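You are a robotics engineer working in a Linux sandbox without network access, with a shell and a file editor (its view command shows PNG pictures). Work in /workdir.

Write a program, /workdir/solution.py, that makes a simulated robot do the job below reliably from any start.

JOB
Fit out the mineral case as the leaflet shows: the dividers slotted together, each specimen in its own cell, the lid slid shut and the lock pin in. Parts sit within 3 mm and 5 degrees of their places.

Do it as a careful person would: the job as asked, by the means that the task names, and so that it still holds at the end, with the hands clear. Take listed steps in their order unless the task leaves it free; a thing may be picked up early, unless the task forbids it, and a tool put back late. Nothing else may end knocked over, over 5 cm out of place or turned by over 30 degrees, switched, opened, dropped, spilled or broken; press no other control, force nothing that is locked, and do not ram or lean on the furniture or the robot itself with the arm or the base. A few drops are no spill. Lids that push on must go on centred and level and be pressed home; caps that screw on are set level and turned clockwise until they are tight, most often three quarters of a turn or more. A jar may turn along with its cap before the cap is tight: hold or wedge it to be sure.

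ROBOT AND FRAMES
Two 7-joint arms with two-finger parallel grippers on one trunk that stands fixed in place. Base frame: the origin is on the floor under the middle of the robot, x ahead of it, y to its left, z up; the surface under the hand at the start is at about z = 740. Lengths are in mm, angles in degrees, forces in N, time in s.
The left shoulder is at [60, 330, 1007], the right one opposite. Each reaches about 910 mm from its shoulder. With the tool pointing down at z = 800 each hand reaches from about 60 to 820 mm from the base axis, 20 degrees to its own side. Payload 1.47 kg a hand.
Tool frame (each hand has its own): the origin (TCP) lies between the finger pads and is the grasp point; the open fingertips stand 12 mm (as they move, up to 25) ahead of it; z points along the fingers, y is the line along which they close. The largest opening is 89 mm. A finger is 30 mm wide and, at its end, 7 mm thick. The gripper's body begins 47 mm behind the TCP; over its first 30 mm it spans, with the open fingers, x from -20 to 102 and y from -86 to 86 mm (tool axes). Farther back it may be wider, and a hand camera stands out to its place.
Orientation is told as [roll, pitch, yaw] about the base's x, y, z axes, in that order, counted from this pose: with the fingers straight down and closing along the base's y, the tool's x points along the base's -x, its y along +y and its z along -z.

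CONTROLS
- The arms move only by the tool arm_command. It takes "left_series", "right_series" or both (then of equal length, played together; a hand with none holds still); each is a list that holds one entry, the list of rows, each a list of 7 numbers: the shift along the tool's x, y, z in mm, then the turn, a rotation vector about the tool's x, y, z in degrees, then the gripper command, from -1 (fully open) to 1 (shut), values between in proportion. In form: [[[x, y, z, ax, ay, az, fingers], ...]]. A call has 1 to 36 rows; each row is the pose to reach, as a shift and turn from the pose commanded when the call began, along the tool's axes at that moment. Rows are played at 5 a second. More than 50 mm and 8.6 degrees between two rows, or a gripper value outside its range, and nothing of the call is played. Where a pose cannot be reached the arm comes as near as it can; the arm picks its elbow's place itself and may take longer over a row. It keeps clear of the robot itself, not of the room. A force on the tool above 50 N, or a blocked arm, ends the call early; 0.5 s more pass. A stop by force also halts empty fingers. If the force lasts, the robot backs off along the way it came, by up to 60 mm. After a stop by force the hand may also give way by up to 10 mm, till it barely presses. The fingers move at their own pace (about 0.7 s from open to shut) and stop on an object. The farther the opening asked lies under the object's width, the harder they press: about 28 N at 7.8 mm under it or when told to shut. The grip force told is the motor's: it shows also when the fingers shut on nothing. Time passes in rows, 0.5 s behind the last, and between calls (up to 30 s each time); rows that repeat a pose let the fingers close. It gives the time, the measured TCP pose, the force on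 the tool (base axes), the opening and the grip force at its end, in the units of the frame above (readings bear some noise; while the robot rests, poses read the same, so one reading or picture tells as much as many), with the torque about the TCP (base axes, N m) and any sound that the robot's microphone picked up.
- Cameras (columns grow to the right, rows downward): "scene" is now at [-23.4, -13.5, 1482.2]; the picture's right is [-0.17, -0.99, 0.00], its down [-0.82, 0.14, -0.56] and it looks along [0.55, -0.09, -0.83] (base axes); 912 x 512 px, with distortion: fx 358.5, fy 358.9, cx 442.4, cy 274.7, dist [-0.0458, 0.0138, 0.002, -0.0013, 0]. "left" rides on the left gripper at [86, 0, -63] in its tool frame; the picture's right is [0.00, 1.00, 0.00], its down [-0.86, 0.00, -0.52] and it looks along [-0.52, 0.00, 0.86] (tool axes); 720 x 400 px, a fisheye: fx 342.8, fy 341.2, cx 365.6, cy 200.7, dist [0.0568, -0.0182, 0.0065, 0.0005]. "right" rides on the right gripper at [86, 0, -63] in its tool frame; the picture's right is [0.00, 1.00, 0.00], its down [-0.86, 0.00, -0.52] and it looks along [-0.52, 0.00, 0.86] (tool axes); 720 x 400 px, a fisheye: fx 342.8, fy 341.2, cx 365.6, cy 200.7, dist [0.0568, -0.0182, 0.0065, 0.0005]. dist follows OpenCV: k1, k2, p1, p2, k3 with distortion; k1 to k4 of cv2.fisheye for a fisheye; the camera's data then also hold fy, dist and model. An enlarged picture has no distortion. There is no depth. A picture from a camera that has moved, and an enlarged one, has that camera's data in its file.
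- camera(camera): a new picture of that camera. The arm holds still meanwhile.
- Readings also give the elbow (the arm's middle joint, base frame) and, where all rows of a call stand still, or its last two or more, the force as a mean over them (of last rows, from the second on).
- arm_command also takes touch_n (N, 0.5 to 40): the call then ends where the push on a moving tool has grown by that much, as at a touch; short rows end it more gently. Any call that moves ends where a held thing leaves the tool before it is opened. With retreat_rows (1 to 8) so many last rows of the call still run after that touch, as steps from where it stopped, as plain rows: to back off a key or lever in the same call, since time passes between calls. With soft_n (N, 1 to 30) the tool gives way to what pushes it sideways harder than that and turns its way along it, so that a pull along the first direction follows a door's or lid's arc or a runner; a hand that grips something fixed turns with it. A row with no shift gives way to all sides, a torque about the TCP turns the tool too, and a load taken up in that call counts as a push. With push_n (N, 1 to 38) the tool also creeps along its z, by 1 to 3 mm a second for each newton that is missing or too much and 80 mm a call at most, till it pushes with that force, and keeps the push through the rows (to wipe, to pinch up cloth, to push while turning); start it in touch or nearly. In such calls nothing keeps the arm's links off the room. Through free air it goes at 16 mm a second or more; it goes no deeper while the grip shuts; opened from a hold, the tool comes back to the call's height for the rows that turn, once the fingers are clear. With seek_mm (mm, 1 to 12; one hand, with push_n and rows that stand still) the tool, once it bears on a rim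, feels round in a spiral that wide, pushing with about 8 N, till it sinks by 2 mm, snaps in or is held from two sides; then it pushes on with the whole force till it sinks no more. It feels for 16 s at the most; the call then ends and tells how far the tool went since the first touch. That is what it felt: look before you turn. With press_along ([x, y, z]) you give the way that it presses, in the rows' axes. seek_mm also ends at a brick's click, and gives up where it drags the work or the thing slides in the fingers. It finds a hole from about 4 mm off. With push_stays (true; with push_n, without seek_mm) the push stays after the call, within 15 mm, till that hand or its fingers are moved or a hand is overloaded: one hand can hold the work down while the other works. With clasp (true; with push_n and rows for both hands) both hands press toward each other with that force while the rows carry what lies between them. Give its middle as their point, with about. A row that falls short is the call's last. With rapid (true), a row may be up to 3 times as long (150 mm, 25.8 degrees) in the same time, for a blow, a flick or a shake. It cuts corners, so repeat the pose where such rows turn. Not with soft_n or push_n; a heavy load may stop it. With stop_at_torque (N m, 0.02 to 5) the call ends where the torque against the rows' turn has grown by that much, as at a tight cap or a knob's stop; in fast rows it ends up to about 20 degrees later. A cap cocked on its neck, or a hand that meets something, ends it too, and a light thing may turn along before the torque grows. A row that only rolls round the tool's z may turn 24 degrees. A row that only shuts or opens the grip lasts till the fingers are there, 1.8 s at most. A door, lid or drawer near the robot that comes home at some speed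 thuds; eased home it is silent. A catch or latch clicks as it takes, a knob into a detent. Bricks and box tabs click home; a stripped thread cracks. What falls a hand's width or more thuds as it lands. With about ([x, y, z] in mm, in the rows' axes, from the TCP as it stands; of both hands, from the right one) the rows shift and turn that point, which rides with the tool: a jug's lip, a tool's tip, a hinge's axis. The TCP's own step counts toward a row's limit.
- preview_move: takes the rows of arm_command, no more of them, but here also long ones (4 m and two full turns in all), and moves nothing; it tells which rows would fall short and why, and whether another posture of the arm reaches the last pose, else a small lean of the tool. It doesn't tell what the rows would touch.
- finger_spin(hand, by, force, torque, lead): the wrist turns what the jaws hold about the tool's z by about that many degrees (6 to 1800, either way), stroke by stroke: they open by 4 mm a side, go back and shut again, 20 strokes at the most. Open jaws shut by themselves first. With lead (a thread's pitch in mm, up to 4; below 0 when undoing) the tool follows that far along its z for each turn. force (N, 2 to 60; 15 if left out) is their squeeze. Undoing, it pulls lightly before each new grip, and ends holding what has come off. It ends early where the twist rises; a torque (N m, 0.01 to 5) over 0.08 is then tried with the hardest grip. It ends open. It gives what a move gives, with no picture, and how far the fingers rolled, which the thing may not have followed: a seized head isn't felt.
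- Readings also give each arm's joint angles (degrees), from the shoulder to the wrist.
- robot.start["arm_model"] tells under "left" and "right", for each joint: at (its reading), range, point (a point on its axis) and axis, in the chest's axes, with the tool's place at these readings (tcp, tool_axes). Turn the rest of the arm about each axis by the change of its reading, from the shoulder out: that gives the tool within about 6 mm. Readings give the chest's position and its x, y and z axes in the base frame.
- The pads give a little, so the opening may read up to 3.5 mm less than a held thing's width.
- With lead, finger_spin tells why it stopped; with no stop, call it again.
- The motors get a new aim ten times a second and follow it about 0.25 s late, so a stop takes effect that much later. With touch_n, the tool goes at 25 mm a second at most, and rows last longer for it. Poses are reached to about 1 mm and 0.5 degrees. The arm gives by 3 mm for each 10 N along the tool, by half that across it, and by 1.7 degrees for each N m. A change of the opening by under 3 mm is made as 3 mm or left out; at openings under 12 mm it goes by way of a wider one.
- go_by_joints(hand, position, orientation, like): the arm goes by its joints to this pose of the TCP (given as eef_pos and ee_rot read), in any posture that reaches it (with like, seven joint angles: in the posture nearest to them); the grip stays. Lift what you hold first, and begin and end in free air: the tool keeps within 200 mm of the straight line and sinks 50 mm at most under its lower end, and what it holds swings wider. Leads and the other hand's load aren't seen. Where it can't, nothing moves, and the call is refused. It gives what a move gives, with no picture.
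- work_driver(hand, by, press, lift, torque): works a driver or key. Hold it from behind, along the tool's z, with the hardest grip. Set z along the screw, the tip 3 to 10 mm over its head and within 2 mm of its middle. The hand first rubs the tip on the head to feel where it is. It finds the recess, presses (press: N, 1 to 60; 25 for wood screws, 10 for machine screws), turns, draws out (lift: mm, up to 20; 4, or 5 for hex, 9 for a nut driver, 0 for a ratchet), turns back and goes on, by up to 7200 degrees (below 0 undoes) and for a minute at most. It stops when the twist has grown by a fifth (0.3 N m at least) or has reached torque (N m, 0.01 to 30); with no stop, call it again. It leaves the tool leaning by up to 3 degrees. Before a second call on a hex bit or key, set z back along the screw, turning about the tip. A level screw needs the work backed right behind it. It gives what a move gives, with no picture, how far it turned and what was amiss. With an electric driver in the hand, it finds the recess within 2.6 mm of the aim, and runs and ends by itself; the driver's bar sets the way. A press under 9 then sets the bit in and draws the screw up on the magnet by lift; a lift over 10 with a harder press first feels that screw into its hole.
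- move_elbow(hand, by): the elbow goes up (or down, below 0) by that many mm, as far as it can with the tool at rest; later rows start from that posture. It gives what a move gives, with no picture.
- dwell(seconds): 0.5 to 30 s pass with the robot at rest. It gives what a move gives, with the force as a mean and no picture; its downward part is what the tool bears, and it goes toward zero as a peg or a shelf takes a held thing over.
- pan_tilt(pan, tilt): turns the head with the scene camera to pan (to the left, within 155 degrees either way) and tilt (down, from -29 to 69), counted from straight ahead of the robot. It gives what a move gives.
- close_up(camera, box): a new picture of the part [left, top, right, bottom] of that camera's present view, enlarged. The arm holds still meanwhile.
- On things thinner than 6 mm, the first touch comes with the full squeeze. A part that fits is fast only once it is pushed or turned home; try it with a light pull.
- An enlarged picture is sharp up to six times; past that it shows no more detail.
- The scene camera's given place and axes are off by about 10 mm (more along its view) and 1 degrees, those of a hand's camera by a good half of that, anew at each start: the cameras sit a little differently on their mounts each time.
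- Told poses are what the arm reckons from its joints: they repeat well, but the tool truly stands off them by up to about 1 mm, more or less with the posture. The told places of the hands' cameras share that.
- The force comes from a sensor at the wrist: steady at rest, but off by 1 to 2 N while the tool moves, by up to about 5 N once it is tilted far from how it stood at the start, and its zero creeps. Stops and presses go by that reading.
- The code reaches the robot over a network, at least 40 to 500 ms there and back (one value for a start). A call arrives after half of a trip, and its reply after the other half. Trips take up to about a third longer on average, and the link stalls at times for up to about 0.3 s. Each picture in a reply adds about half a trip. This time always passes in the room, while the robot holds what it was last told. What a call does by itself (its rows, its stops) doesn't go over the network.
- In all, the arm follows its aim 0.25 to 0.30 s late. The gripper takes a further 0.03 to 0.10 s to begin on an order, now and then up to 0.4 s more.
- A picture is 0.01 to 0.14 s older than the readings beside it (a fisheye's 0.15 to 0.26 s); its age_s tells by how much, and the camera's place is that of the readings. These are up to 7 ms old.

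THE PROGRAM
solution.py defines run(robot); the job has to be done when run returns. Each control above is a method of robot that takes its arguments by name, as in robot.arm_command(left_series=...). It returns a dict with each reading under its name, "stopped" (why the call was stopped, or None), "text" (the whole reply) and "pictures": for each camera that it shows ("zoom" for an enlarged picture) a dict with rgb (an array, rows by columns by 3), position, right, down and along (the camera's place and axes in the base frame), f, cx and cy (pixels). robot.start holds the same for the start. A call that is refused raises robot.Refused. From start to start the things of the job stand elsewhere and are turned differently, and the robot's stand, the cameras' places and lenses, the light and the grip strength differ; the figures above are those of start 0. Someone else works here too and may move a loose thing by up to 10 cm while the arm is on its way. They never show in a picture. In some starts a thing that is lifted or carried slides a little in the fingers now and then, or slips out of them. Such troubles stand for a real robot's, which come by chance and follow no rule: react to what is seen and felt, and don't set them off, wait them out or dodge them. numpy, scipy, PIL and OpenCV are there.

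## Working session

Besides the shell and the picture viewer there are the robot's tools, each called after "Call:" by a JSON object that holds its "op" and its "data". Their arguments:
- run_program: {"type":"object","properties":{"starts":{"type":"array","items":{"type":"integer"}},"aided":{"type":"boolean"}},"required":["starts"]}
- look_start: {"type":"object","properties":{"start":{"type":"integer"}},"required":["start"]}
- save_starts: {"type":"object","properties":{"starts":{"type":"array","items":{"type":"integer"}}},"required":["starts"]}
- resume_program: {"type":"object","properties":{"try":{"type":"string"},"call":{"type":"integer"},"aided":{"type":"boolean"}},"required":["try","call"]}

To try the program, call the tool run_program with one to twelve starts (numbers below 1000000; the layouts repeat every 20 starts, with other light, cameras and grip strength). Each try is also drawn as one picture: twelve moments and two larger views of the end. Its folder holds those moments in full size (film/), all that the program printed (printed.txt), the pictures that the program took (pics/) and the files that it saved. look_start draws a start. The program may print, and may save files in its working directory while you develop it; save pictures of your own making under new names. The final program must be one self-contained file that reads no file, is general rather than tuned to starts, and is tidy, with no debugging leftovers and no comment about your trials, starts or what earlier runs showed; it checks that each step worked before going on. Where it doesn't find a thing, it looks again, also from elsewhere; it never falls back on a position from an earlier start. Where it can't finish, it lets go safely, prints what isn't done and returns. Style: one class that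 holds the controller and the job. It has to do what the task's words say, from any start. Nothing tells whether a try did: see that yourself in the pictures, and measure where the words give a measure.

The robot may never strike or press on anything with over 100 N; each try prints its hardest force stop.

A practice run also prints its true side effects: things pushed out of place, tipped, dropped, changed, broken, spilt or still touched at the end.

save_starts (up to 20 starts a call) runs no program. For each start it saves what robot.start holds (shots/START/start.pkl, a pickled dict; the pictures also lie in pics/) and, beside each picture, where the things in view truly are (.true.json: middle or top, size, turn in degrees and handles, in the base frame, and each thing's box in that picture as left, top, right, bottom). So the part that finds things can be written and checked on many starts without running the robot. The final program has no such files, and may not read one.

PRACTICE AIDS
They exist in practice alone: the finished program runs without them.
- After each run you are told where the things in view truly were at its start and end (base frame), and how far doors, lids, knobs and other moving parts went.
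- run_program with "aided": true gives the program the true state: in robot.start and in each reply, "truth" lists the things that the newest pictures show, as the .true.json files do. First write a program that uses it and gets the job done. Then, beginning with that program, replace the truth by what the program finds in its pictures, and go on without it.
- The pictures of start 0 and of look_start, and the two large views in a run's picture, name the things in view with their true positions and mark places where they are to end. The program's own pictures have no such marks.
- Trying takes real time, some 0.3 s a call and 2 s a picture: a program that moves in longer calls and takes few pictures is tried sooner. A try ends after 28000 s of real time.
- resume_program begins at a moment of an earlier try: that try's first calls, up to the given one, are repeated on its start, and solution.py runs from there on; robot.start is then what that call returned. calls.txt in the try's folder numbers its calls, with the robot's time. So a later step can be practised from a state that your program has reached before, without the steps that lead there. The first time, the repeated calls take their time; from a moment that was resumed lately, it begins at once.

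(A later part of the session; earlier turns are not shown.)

```bash
cd /workdir; ls; wc -l src/*.py; cat build.sh; cat solution.py; cat lab.py
```

```text
__pycache__
ba.py
build.sh
colours.pkl
dev.py
e1.py
e2.py
e3.py
e4.py
e5.py
e6.py
e7.py
e8.py
e9.py
ed.py
f2.py
f3.py
fit.py
lab.py
lay.py
lg
main.py
mon.py
off.py
pics
runs
shots
sm
solution.py
src
start0
state.pkl
survey.pkl
t1.py
t10.py
t11.py
t12.py
t2.py
t3.py
t4.py
t5.py
t6.py
t7.py
t8.py
t9.py
v.py
xs.py
  150 src/00_head.py
   24 src/10_init.py
   95 src/20_motion.py
   81 src/25_hands.py
  101 src/30_camera.py
   99 src/40_models.py
  152 src/50_fit.py
  173 src/60_table.py
  179 src/70_case.py
  318 src/80_job.py
 1372 total
#!/bin/bash
cd /workdir; cat src/[0-9]*.py > main.py; python3 -c "import main"
import sys; sys.path.insert(0,'/workdir')
from lab import Lab
def run(robot): Lab(robot).run()
import sys,time,pickle,traceback,os,copy; sys.path.insert(0,'/workdir')
import main
from main import *
np.set_printoptions(suppress=True,precision=2,linewidth=200)
def ps(P): return 'None' if P is None else '(%.1f %.1f %.1f | yaw %.2f tilt %.1f)'%(*P[:3,3],yaw_of(P),tilt_of(P))
STATE=('correction','active','load','occupied','to_cards','case','loose','seated','filled','lid_on','pin_in','grip')
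class Tap:
    def __init__(s,robot): s.r=robot; s.n=0; s.f=open('log.txt','w',buffering=1); s.start=robot.start; s.Refused=robot.Refused; s.truth=robot.start.get('truth')
    def __getattr__(s,name):
        def call(**kw):
            s.n+=1; arg=' '.join('%s=%s'%(k.replace('_series',''),len(v[0]) if k.endswith('series') else (np.round(v,1).tolist() if isinstance(v,(list,float)) else v)) for k,v in kw.items() if k not in('orientation','like'))
            try: r=getattr(s.r,name)(**kw)
            except s.Refused as e: s.f.write(f'#{s.n} {name} {arg} REFUSED {e}\n'); raise
            s.truth=r.get('truth',s.truth)
            h=kw.get('hand') or ('left' if 'left_series' in kw else 'right' if 'right_series' in kw else s.job.active or 'right')
            if name=='dwell': pass
            elif name in('camera','close_up'): s.f.write(f'#{s.n} {name} {kw["camera"]}\n')
            elif h+'_eef_pos' in r:
                ex=[x for x in r['text'].split('\n') if not x.startswith(('left_','right_','chest','head','clock','stopped','right joints','left joints'))]
                s.f.write(f"#{s.n} t{r['clock']} {name.replace('arm_command','')} {arg} -> {r[h+'_eef_pos']} {r[h+'_ee_rot']} F{r[h+'_force']} {'T'+str(r[h+'_torque']) if norm(r[h+'_force'])>2 else ''} gap {r[h+'_finger_gap']} q{np.round(r[h+'_joint angles']).astype(int).tolist()} {'STOP '+r['stopped'] if r['stopped'] else ''} {'EX '+str(ex) if ex else ''}\n")
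            else: s.f.write(f"#{s.n} {name} {r['text'][:400]}\n")
            return r
        return call
class Lab(MineralCaseJob):
    def __init__(s,robot):
        if not robot.start.get('pictures',{}).keys()>={'scene','left','right'}: robot.start['pictures']={}
        super().__init__(Tap(robot)); s.robot.job=s; s.depth=0; s.skip=None; s.t0=time.time()
    def resume(s,run,call):
        st=pickle.load(open(f'/workdir/runs/{run}/state{call}.pkl','rb')); s.skip=st.pop('step'); vars(s).update(st); return s
    def log(s,*a): s.robot.f.write('   '+' '.join(ps(x) if getattr(x,'shape',0)==(4,4) else str(x) for x in a)+'\n')
    def view_of(s,camera,picture):
        v=super().view_of(camera,picture); v.n=s.robot.n; return v
    def look(s,*a,**k):
        v=super().look(*a,**k)
        d={k:x for k,x in vars(v).items() if k not in('rgb','tone')}; d['jpg']=cv2.imencode('.jpg',v.rgb.astype(np.uint8)[...,::-1],[1,95,cv2.IMWRITE_JPEG_SAMPLING_FACTOR,cv2.IMWRITE_JPEG_SAMPLING_FACTOR_444])[1]
        d['state']={k:getattr(s,k) for k in('correction','case','seated','filled','lid_on','loose')}; d['truth']=s.robot.truth; d['by']=sys._getframe(1).f_code.co_name; d['step']=getattr(s,'step',None)
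        with open('views.pkl','ab') as f: pickle.dump(d,f)
        return v
    def true(s,name): return [a for a in s.robot.truth or [] if name in a['name']]
    def fitlog(s,f,what,model,pose,a,k):
        by=sys._getframe(2).f_code.co_name; s.depth+=1
        try: r=f(*a,**k)
        finally: s.depth-=1
        if not s.depth and by not in('spot_specimens','<genexpr>','calibrate','measure') and not (by=='<listcomp>' and sys._getframe(3).f_code.co_name=='held_specimen') and by!='<listcomp>' and by not in('held_specimen','held_lid','held_divider'): s.log(what,by,ps(r.pose),'moved',step_of(inv(pose)@r.pose).round(1),'score %.2f/%d'%(r.score,r.seen))
        return r
    def track(s,model,pose,*a,**k): return s.fitlog(super().track,'track',model,pose,(model,pose,*a),k)
    def find(s,model,views,frame,*a,**k): return s.fitlog(super().find,'find',model,frame,(model,views,frame,*a),k)
    def sight_case(s,*a): r=super().sight_case(*a); s.log('sight',r.pose,'%.2f'%r.score); return r
    def align(s,h,seat,held,*a): r=super().align(h,seat,held,*a); s.log('held moved',step_of(inv(held)@r).round(1)); return r
    def held_lid(s,v,p): r=super().held_lid(v,p); s.log('held lid',step_of(inv(p)@r).round(1)); return r
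    def feel(s,*a,**k): r=super().feel(*a,**k); s.log('feel',sys._getframe(1).f_code.co_name,'left %.1f'%r); return r
    def adjust_camera(s,c,*a): r=super().adjust_camera(c,*a); s.log('camera',c,s.correction[c],r); return r
    def survey(s): super().survey(); s.log('SURVEY',s.case,{k:[p[:2,3].round().tolist() for p in v[:1]] for k,v in s.loose.items()})
    def require(s,c,msg):
        if not c: s.log('TROUBLE',msg)
        super().require(c,msg)
    def attempt(s,step,*a):
        s.step=(step.__name__,a)
        if s.skip and s.skip!=s.step: return True
        s.skip=None
        s.log('=====',step.__name__,a,'after call',s.robot.n,'real %.0f'%(time.time()-s.t0))
        pickle.dump({**{k:getattr(s,k) for k in STATE+('lens','aim')},'step':s.step},open(f'state{s.robot.n}.pkl','wb'))
        return super().attempt(step,*a)
    def run(s):
        try: super().run()
        except Exception: s.log(traceback.format_exc()); print(traceback.format_exc()[-400:]); return
        s.step=('end',()); s.look('scene',apply(s.case,1.2*CASE_OUTLINE)); c=s.true('case')
        if c:
            C=flat(*c[0]['centre'][:2],TABLE,c[0]['yaw']); out=[]
            for a in s.robot.truth[1:]:
                n=a['name'].split()[0]; p=apply(inv(C),a['centre'])
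                if n in CELLS: out.append('%s %s %d'%(n[:3],(p-CELLS[n][:3,3]).round().astype(int).tolist(),wrap(a['yaw']-c[0]['yaw'])))
                else: out.append('%s %s'%(n[0],p.round().astype(int).tolist()))
            s.log('END','; '.join(out))
def load_views(run):
    V={}
    with open(run+'/views.pkl','rb') as f:
        while True:
            try: d=pickle.load(f)
            except EOFError: break
            V[d['n']]=Lazy(**d)
    return V
class Lazy(SimpleNamespace):
    def __getattr__(v,k):
        if k not in('rgb','tone'): raise AttributeError(k)
        v.rgb=cv2.imdecode(v.jpg,1)[...,::-1].astype(np.float32); v.tone=cv2.GaussianBlur(np.sqrt(v.rgb+4.0),(0,0),0.9); return getattr(v,k)
```

```bash
cd /workdir; cat src/00_head.py src/10_init.py src/20_motion.py src/25_hands.py
```

```text
"""Fits out the mineral case: dividers, twelve specimens, sliding lid and lock pin.

Every part is found by fitting a model of its edges to the pictures. The hand cameras are
calibrated on the case, each part is looked at just before it is gripped and again in the
fingers, and each step is checked by touch or sight before the next one begins.

Poses are 4 x 4 matrices in mm, angles are in degrees. A part's frame has its origin on its
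underside. The case's x points to the low wall that the lid enters over, its y to the back.
"""
from types import SimpleNamespace

import cv2
import numpy as np
from numpy.linalg import inv, norm
from scipy import fft, ndimage
from scipy.optimize import linear_sum_assignment
from scipy.sparse import csgraph, csr_matrix
from scipy.spatial.transform import Rotation


def rot(axis, angle):
    matrix = np.eye(4)
    matrix[:3, :3] = Rotation.from_euler(axis, angle, degrees=True).as_matrix()
    return matrix


def shift(x, y, z):
    matrix = np.eye(4)
    matrix[:3, 3] = x, y, z
    return matrix


def nudge(step):
    """The pose for a shift and a rotation vector."""
    matrix = shift(*step[:3])
    matrix[:3, :3] = Rotation.from_rotvec(step[3:6], degrees=True).as_matrix()
    return matrix


def step_of(pose):
    return np.r_[pose[:3, 3], Rotation.from_matrix(pose[:3, :3]).as_rotvec(degrees=True)]


def apply(pose, points):
    return np.asarray(points, float) @ pose[:3, :3].T + pose[:3, 3]


def wrap(angle):
    return (angle + 180.0) % 360.0 - 180.0


def swing_of(pose):
    """The rotation vector that leans the pose's z from the vertical to where it points."""
    axis = np.cross((0.0, 0.0, np.copysign(1.0, pose[2, 2])), pose[:3, 2])
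    return axis * tilt_of(pose) / max(norm(axis), 1e-9)


def yaw_of(pose):
    """The turn about the vertical that is left when the lean is taken out."""
    upright = nudge(np.r_[0, 0, 0, -swing_of(pose)]) @ pose
    return np.degrees(np.arctan2(-upright[0, 1], upright[1, 1]))


def tilt_of(pose):
    return np.degrees(np.arccos(np.clip(abs(pose[2, 2]), 0.0, 1.0)))


def flat(x, y, z, yaw):
    return shift(x, y, z) @ rot("z", yaw)


def tool_at(x, y, z, yaw, lean=0.0):
    """The tool pointing down; a positive lean raises the camera's side."""
    return flat(x, y, z, yaw) @ rot("y", 180.0 + lean)


def grips(x, y, z, turns, leans=(0,)):
    """Tool poses in a part's frame with this point of it 4 mm inside the pads' ends.
    A leaning finger takes it near its lower corner, which so stays off the ground."""
    return [tool_at(x, y, z, turn, lean) @ shift(np.clip(lean / 4.0, -7.5, 7.5), 0, -21)
            for lean in leans for turn in turns]


def corners(x, y, z=0.0):
    return np.array([(a, b, z) for a in x for b in y], float)


TABLE = 740.0
CRUISE = TABLE + 105.0
MAP_X, MAP_Y = np.arange(120.0, 1000.0, 5.0), np.arange(-900.0, 700.0, 5.0)
CARD_SLOPE = 0.5

SHOULDER = {"right": np.array([60.0, -330.0, 1007.0]), "left": np.array([60.0, 330.0, 1007.0])}
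HOME = {hand: (tool_at(400, at[1], 1000, 180), (0, -27, 0, 137, 0, 70, 0)) for hand, at in SHOULDER.items()}
PARKED = {"left": (tool_at(200, 640, 1050, 240), (-66, -27, 0, 129, 0, 78, -6)),
          "right": (tool_at(250, -560, 1050, 180), (0, -46, -34, 133, -24, 87, -24))}
WRIST_BACK, WRIST_SIDE, STRETCH, ROLL_LIMIT = 247.0, 76.0, (130.0, 634.0), 160.0
HAND = np.vstack([corners((-15, 15), (-30, 30), 25), corners((-30, 30), (-75, 75), -47),
                  corners((105,), (-30, 30), -47), corners((-50, 50), (-50, 50), -150)])
CAMERA_MOUNT = shift(86.0, 0.0, -63.0) @ rot("xyz", [-31.1, 0.0, 90.0])
FULL_GAP = 88.8
FINGERTIP = ([0.0, 6.5, 22.0, 44.0, 66.0, 89.0], [24.1, 24.8, 25.2, 23.6, 19.7, 13.0])

FLOOR, LEDGE, RIM = 7.0, 41.0, 51.0
CASE_OUTLINE = corners((-122.5, 122.5), (-92, 92))
PITCH, GRID_X = 54.0, -3.5
HOLE_X, HANDLE_TOP, LID_NOSE = 114.5, 18.0, -117.0
PIN_HEAD, PIN_SHAFT = 14.8, 27.5
PIN_SEAT = shift(HOLE_X, 0.0, LEDGE + HANDLE_TOP) @ rot("y", 90.0)
DIVIDER_LENGTH = {"long": 218.0, "short": 164.0}
DIVIDER_HEIGHT, BASE_TOP = 20.0, 6.0
DIVIDER_SEATS = [("long", flat(GRID_X, y * PITCH, FLOOR, 0.0)) for y in (0.5, -0.5)] + [
    ("short", flat(GRID_X + x * PITCH, 0.0, FLOOR, 90.0)) for x in (-1, 0, 1)]
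KEY = [["pyrite", "malachite", "quartz", "garnet"],
       ["lapis", "calcite", "obsidian", "sulphur"],
       ["amethyst", "galena", "rhodonite", "amazonite"]]
CELLS = {name: shift(GRID_X + (column - 1.5) * PITCH, (1 - row) * PITCH, FLOOR)
         for row, names in enumerate(KEY) for column, name in enumerate(names)}

# Each mineral's red, green and blue, as logarithms of their ratios to those of its white base.
COLOURS = {"pyrite": (-0.26, -0.48, -1.21), "malachite": (-1.33, -0.45, -0.83), "quartz": (0.13, 0.15, 0.22),
           "garnet": (-0.56, -1.55, -1.5), "lapis": (-0.85, -0.59, 0.06), "calcite": (0.24, -0.03, -0.75),
           "obsidian": (-1.4, -1.4, -1.4), "sulphur": (0.05, -0.03, -1.36), "amethyst": (-0.51, -0.86, -0.2),
           "galena": (-0.9, -0.9, -0.85), "rhodonite": (0.17, -0.25, -0.07), "amazonite": (-0.48, 0.07, 0.08)}

# Grips, the better ones first. A specimen goes into its cell with the fingers closing from front to back.
SQUARE_GRIPS = grips(0, 2, 16, (0, 180))
SPECIMEN_GRIPS = (grips(0, 2, 16, (0, 180), (0, 10, 20, -15, 30)) + grips(0, 2, 16, (90, 270), (0, 10, 20, -15, 30))
                  + grips(0, 2, 16, range(0, 360, 30), (30, 40)))
DIVIDER_GRIP = {kind: grips(75.0 - length / 2.0, 0, 10, (0,))[0] for kind, length in DIVIDER_LENGTH.items()}
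LID_GRIPS = grips(HOLE_X, 0, 10, (-90, 90)) + grips(HOLE_X, 0, 12, (-90, 90), (10, 20, -10))
WALL_GRIPS = grips(-118, 0, RIM - 6, (90, 270)) + [grip for y in (-87.5, 87.5)
                                                   for grip in grips(0, y, RIM - 6, (0, 180))]
PIN_GRIPS = grips(-7, 0, -1, (180, 0))
LEANING_PIN_GRIP = tool_at(-7, 0, 0, 180, 50) @ shift(9, 0, -17)

# Ways to turn a colour into one value in which a part is brighter than what lies round it.
SHADES = {"wood on red": lambda tone: tone[..., 1], "wood on green": lambda tone: tone[..., 0] - tone[..., 1],
          "brass": lambda tone: 2.0 * (tone[..., 1] - tone[..., 2]),
          "white": lambda tone: 2.5 * tone.min(-1) - 1.5 * tone.max(-1)}

# How far a fit may move a pose: shifts along and turns about the part's own axes.
ON_TABLE = (10.0, 10.0, 0.0, 0.0, 0.0, 10.0)
NEARLY_LEVEL = (10.0, 10.0, 10.0, 1.0, 1.0, 10.0)
FLAT_ON_TABLE = (10.0, 10.0, 1.5, 0.0, 0.0, 10.0)


class MineralCaseJob:
    """The controller of both arms and the job that it does with them."""

    def __init__(self, robot):
        self.robot = robot
        self.reading = robot.start
        self.aim = {hand: self.told_pose(hand) for hand in SHOULDER}
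        self.grip = {hand: self.gap(hand) for hand in SHOULDER}
        self.lens = dict(robot.start["pictures"])
        self.correction = {camera: np.zeros(7) for camera in ("scene", "left", "right")}
        self.models = {"lid": self.lid_model(), "pin": self.pin_model(),
                       "base": self.specimen_model(False), "specimen": self.specimen_model(True),
                       "long": self.divider_model("long"), "short": self.divider_model("short")}
        self.active = None
        self.load = None
        self.occupied = self.to_cards = None
        self.case = None
        self.loose = {}
        self.seated = []
        self.filled = []
        self.lid_on = self.pin_in = False

    @staticmethod
    def require(condition, complaint):
        if not condition:
            raise RuntimeError(complaint)

    # ---------------------------------------------------------------- motion

    def told_pose(self, hand):
        return (shift(*self.reading[f"{hand}_eef_pos"]) @ rot("xyz", self.reading[f"{hand}_ee_rot"])
                @ rot("y", 180.0))

    def gap(self, hand):
        return self.reading[f"{hand}_finger_gap"]

    def force(self, hand):
        return np.array(self.reading.get(f"{hand}_mean force", self.reading[f"{hand}_force"]))

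    @staticmethod
    def fingertip(gap):
        """How far the fingertips stand ahead of the TCP at this opening."""
        return float(np.interp(gap, *FINGERTIP))

    def play(self, hand, poses, gap=None, **options):
        """Sends the poses as rows. Tells whether all of them were reached."""
        if gap is not None:
            self.grip[hand] = gap
        fingers = float(np.clip(1.0 - 2.0 * self.grip[hand] / FULL_GAP, -1.0, 1.0))
        for first in range(0, len(poses), 36):
            batch = poses[first:first + 36]
            origin = inv(self.aim[hand])
            rows = [[*map(float, step_of(origin @ pose)), fingers] for pose in batch]
            self.reading = self.robot.arm_command(**{f"{hand}_series": [rows]}, **options)
            miss = step_of(inv(batch[-1]) @ self.told_pose(hand))
            short = bool(self.reading["stopped"]) or "out of reach" in self.reading["text"]
            adrift = norm(miss[:3]) > 8.0 or norm(miss[3:]) > 4.0
            self.aim[hand] = self.told_pose(hand) if short or adrift or "push_n" in options else batch[-1]
            if short or (adrift and "push_n" not in options):
                return False
        return True

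    @staticmethod
    def between(start, end, stride, turn=7.0):
        """Evenly spaced poses on the straight way from one pose to another."""
        way = step_of(inv(start) @ end)
        count = int(np.ceil(max(norm(way[:3]) / stride, norm(way[3:]) / turn, 1.0)))
        return [start @ nudge(way * k / count) for k in range(1, count + 1)]

    def move(self, hand, *goals, stride=30.0, turn=7.0, gap=None, **options):
        """Goes through the goals on straight lines."""
        poses = [self.aim[hand]]
        for goal in goals:
            poses += self.between(poses[-1], goal, stride, turn)
        return self.play(hand, poses[1:], gap, **options)

    def set_gap(self, hand, gap):
        self.play(hand, [self.aim[hand]] * 3, gap)
        return self.gap(hand)

    def rest(self, seconds=0.5):
        self.reading = self.robot.dwell(seconds=seconds)

    @staticmethod
    def bearing(hand, pose):
        offset = pose[:2, 3] - SHOULDER[hand][:2]
        return np.degrees(np.arctan2(offset[1], offset[0]))

    def roll(self, hand, pose):
        """The last joint's angle with the elbow up; it cannot pass through 180."""
        return wrap(180.0 - yaw_of(pose) + self.bearing(hand, pose))

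    def sweep(self, hand, start, end, stride):
        """Like between, but the tool leans and turns separately, the way round that the last joint allows."""
        turn = (self.bearing(hand, end) - self.roll(hand, end)
                - self.bearing(hand, start) + self.roll(hand, start))
        way, lean = end[:3, 3] - start[:3, 3], swing_of(end) - swing_of(start)
        count = int(np.ceil(max(norm(way) / stride, (abs(turn) + norm(lean)) / 8.0, 1.0)))
        return [nudge(np.r_[start[:3, 3] + way * part, swing_of(start) + lean * part])
                @ tool_at(0, 0, 0, yaw_of(start) + turn * part) for part in np.arange(1, count + 1) / count]

    def go_by_joints(self, hand, pose, like):
        angles = Rotation.from_matrix((pose @ rot("y", 180.0))[:3, :3]).as_euler("xyz", degrees=True)
        self.reading = self.robot.go_by_joints(hand=hand, position=pose[:3, 3].tolist(),
                                               orientation=angles.tolist(), like=list(like))
        self.aim[hand] = self.told_pose(hand)

    def travel(self, hand, goal, height, gap=None, stride=45.0):
        """Goes up to that height of the TCP if it is lower, across, and down to the goal."""
        start = self.aim[hand]
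        up, over = (shift(0, 0, max(0.0, height - pose[2, 3])) @ pose for pose in (start, goal))
        poses = self.between(start, up, 25.0) if up[2, 3] > start[2, 3] + 1.0 else []
        poses += self.sweep(hand, up, over, stride)
        if over[2, 3] > goal[2, 3] + 1.0:
            poses += self.between(over, goal, 25.0)
        return self.play(hand, poses, gap)

    def feel(self, hand, goal, force, stride=2.5):
        """Goes slowly toward the goal till it touches. Returns how far from it the tool stands."""
        self.move(hand, goal, stride=stride, touch_n=force)
        return norm(goal[:3, 3] - self.aim[hand][:3, 3])

    # ---------------------------------------------------------------- what the hands can do, and doing it

    def usable(self, hand, pose, spare=0.0):
        """Whether the arm reaches this pose with its elbow up, and the hand stays off the cards."""
        wrist = apply(pose, (0, 0, -WRIST_BACK)) - SHOULDER[hand]
        along = wrist @ pose[:3, 2]
        stretch = np.hypot(along, norm(wrist - along * pose[:3, 2]) - WRIST_SIDE)
        return (STRETCH[0] + spare < stretch < STRETCH[1] - spare
                and abs(self.roll(hand, pose)) < ROLL_LIMIT - spare / 2.0
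                and self.clear_of_cards(apply(pose, HAND), 5.0 + spare))

    def choose(self, options, poses, hands=tuple(SHOULDER), spare=0.0):
        """The first grip with which a hand can hold a part at all these poses, and that hand."""
        for grip in options:
            for hand in hands:
                if all(self.usable(hand, pose @ grip, spare) for pose in poses):
                    return hand, grip
        return None

    def viewpoint(self, hand, point, distance, turn=0.0, side=0.0):
        """A pose from which the hand's camera sees the point; the tool leans if the point is far."""
        target = shift(*point)
        for lean in (0, 10, 20, 30, 40, -15):
            pose = (target @ tool_at(0, 0, 0, 180.0 + self.bearing(hand, target), lean)
                    @ rot("z", turn) @ shift(0, side, -distance))
            if self.usable(hand, pose):
                return pose
        return None

    def park(self):
        """Takes the working arm out of the scene camera's view of the table."""
        if self.active:
            self.travel(self.active, HOME[self.active][0], CRUISE)
            self.go_by_joints(self.active, *PARKED[self.active])
            self.active = None

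    def use(self, hand):
        """One arm works at a time; the other one is parked."""
        if hand != self.active:
            self.park()
            self.map_table()
            self.go_by_joints(hand, *HOME[hand])
            self.active = hand

    def go(self, hand, pose, gap=None):
        """Takes the empty hand there; if the straight way is too far out, by way of its home."""
        self.use(hand)
        if not self.travel(hand, pose, CRUISE, gap):
            self.travel(hand, HOME[hand][0], CRUISE)
            self.require(self.travel(hand, pose, CRUISE), f"the {hand} hand did not get there")

    def grasp(self, hand, pose, widths, opening):
        """Comes in along the fingers and shuts them on something within these widths."""
        self.move(hand, pose @ shift(0, 0, -25))
        self.require(self.feel(hand, pose, 5.0, 4.0) < 3.0, "the fingers met something on their way down")
        self.shut(hand, widths, opening)

    def shut(self, hand, widths, opening):
        self.load = SimpleNamespace(origin=self.aim[hand], opening=opening)
        self.require(widths[0] < self.set_gap(hand, 0.0) < widths[1], "the fingers missed it")

    def lift(self, hand, height=25.0):
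        self.require(self.move(hand, self.aim[hand] @ shift(0, 0, -height), stride=7.0), "it was lost as it was lifted")

    def carry(self, hand, pose):
        self.require(self.travel(hand, pose, CRUISE, stride=30.0) and self.gap(hand) > 1.5, "it was lost on the way")

    def release(self, hand, gap, retreat=60.0):
        self.set_gap(hand, gap)
        self.load = None
        start = self.aim[hand]
        self.play(hand, self.between(start, start @ shift(0, 0, -24), 8.0)
                  + self.between(start @ shift(0, 0, -24), start @ shift(0, 0, -retreat), 25.0))

    def set_down(self, hand, pose):
        """Carries the load to this pose of the tool and leaves it there, if it bears on the table."""
        self.carry(hand, pose @ shift(0, 0, -45))
        self.feel(hand, pose @ shift(0, 0, -8), 4.0, 4.0)
        self.require(self.feel(hand, shift(0, 0, -2) @ pose, 3.0) < 12.0, "its place on the table is taken")
        self.release(hand, self.load.opening)
```

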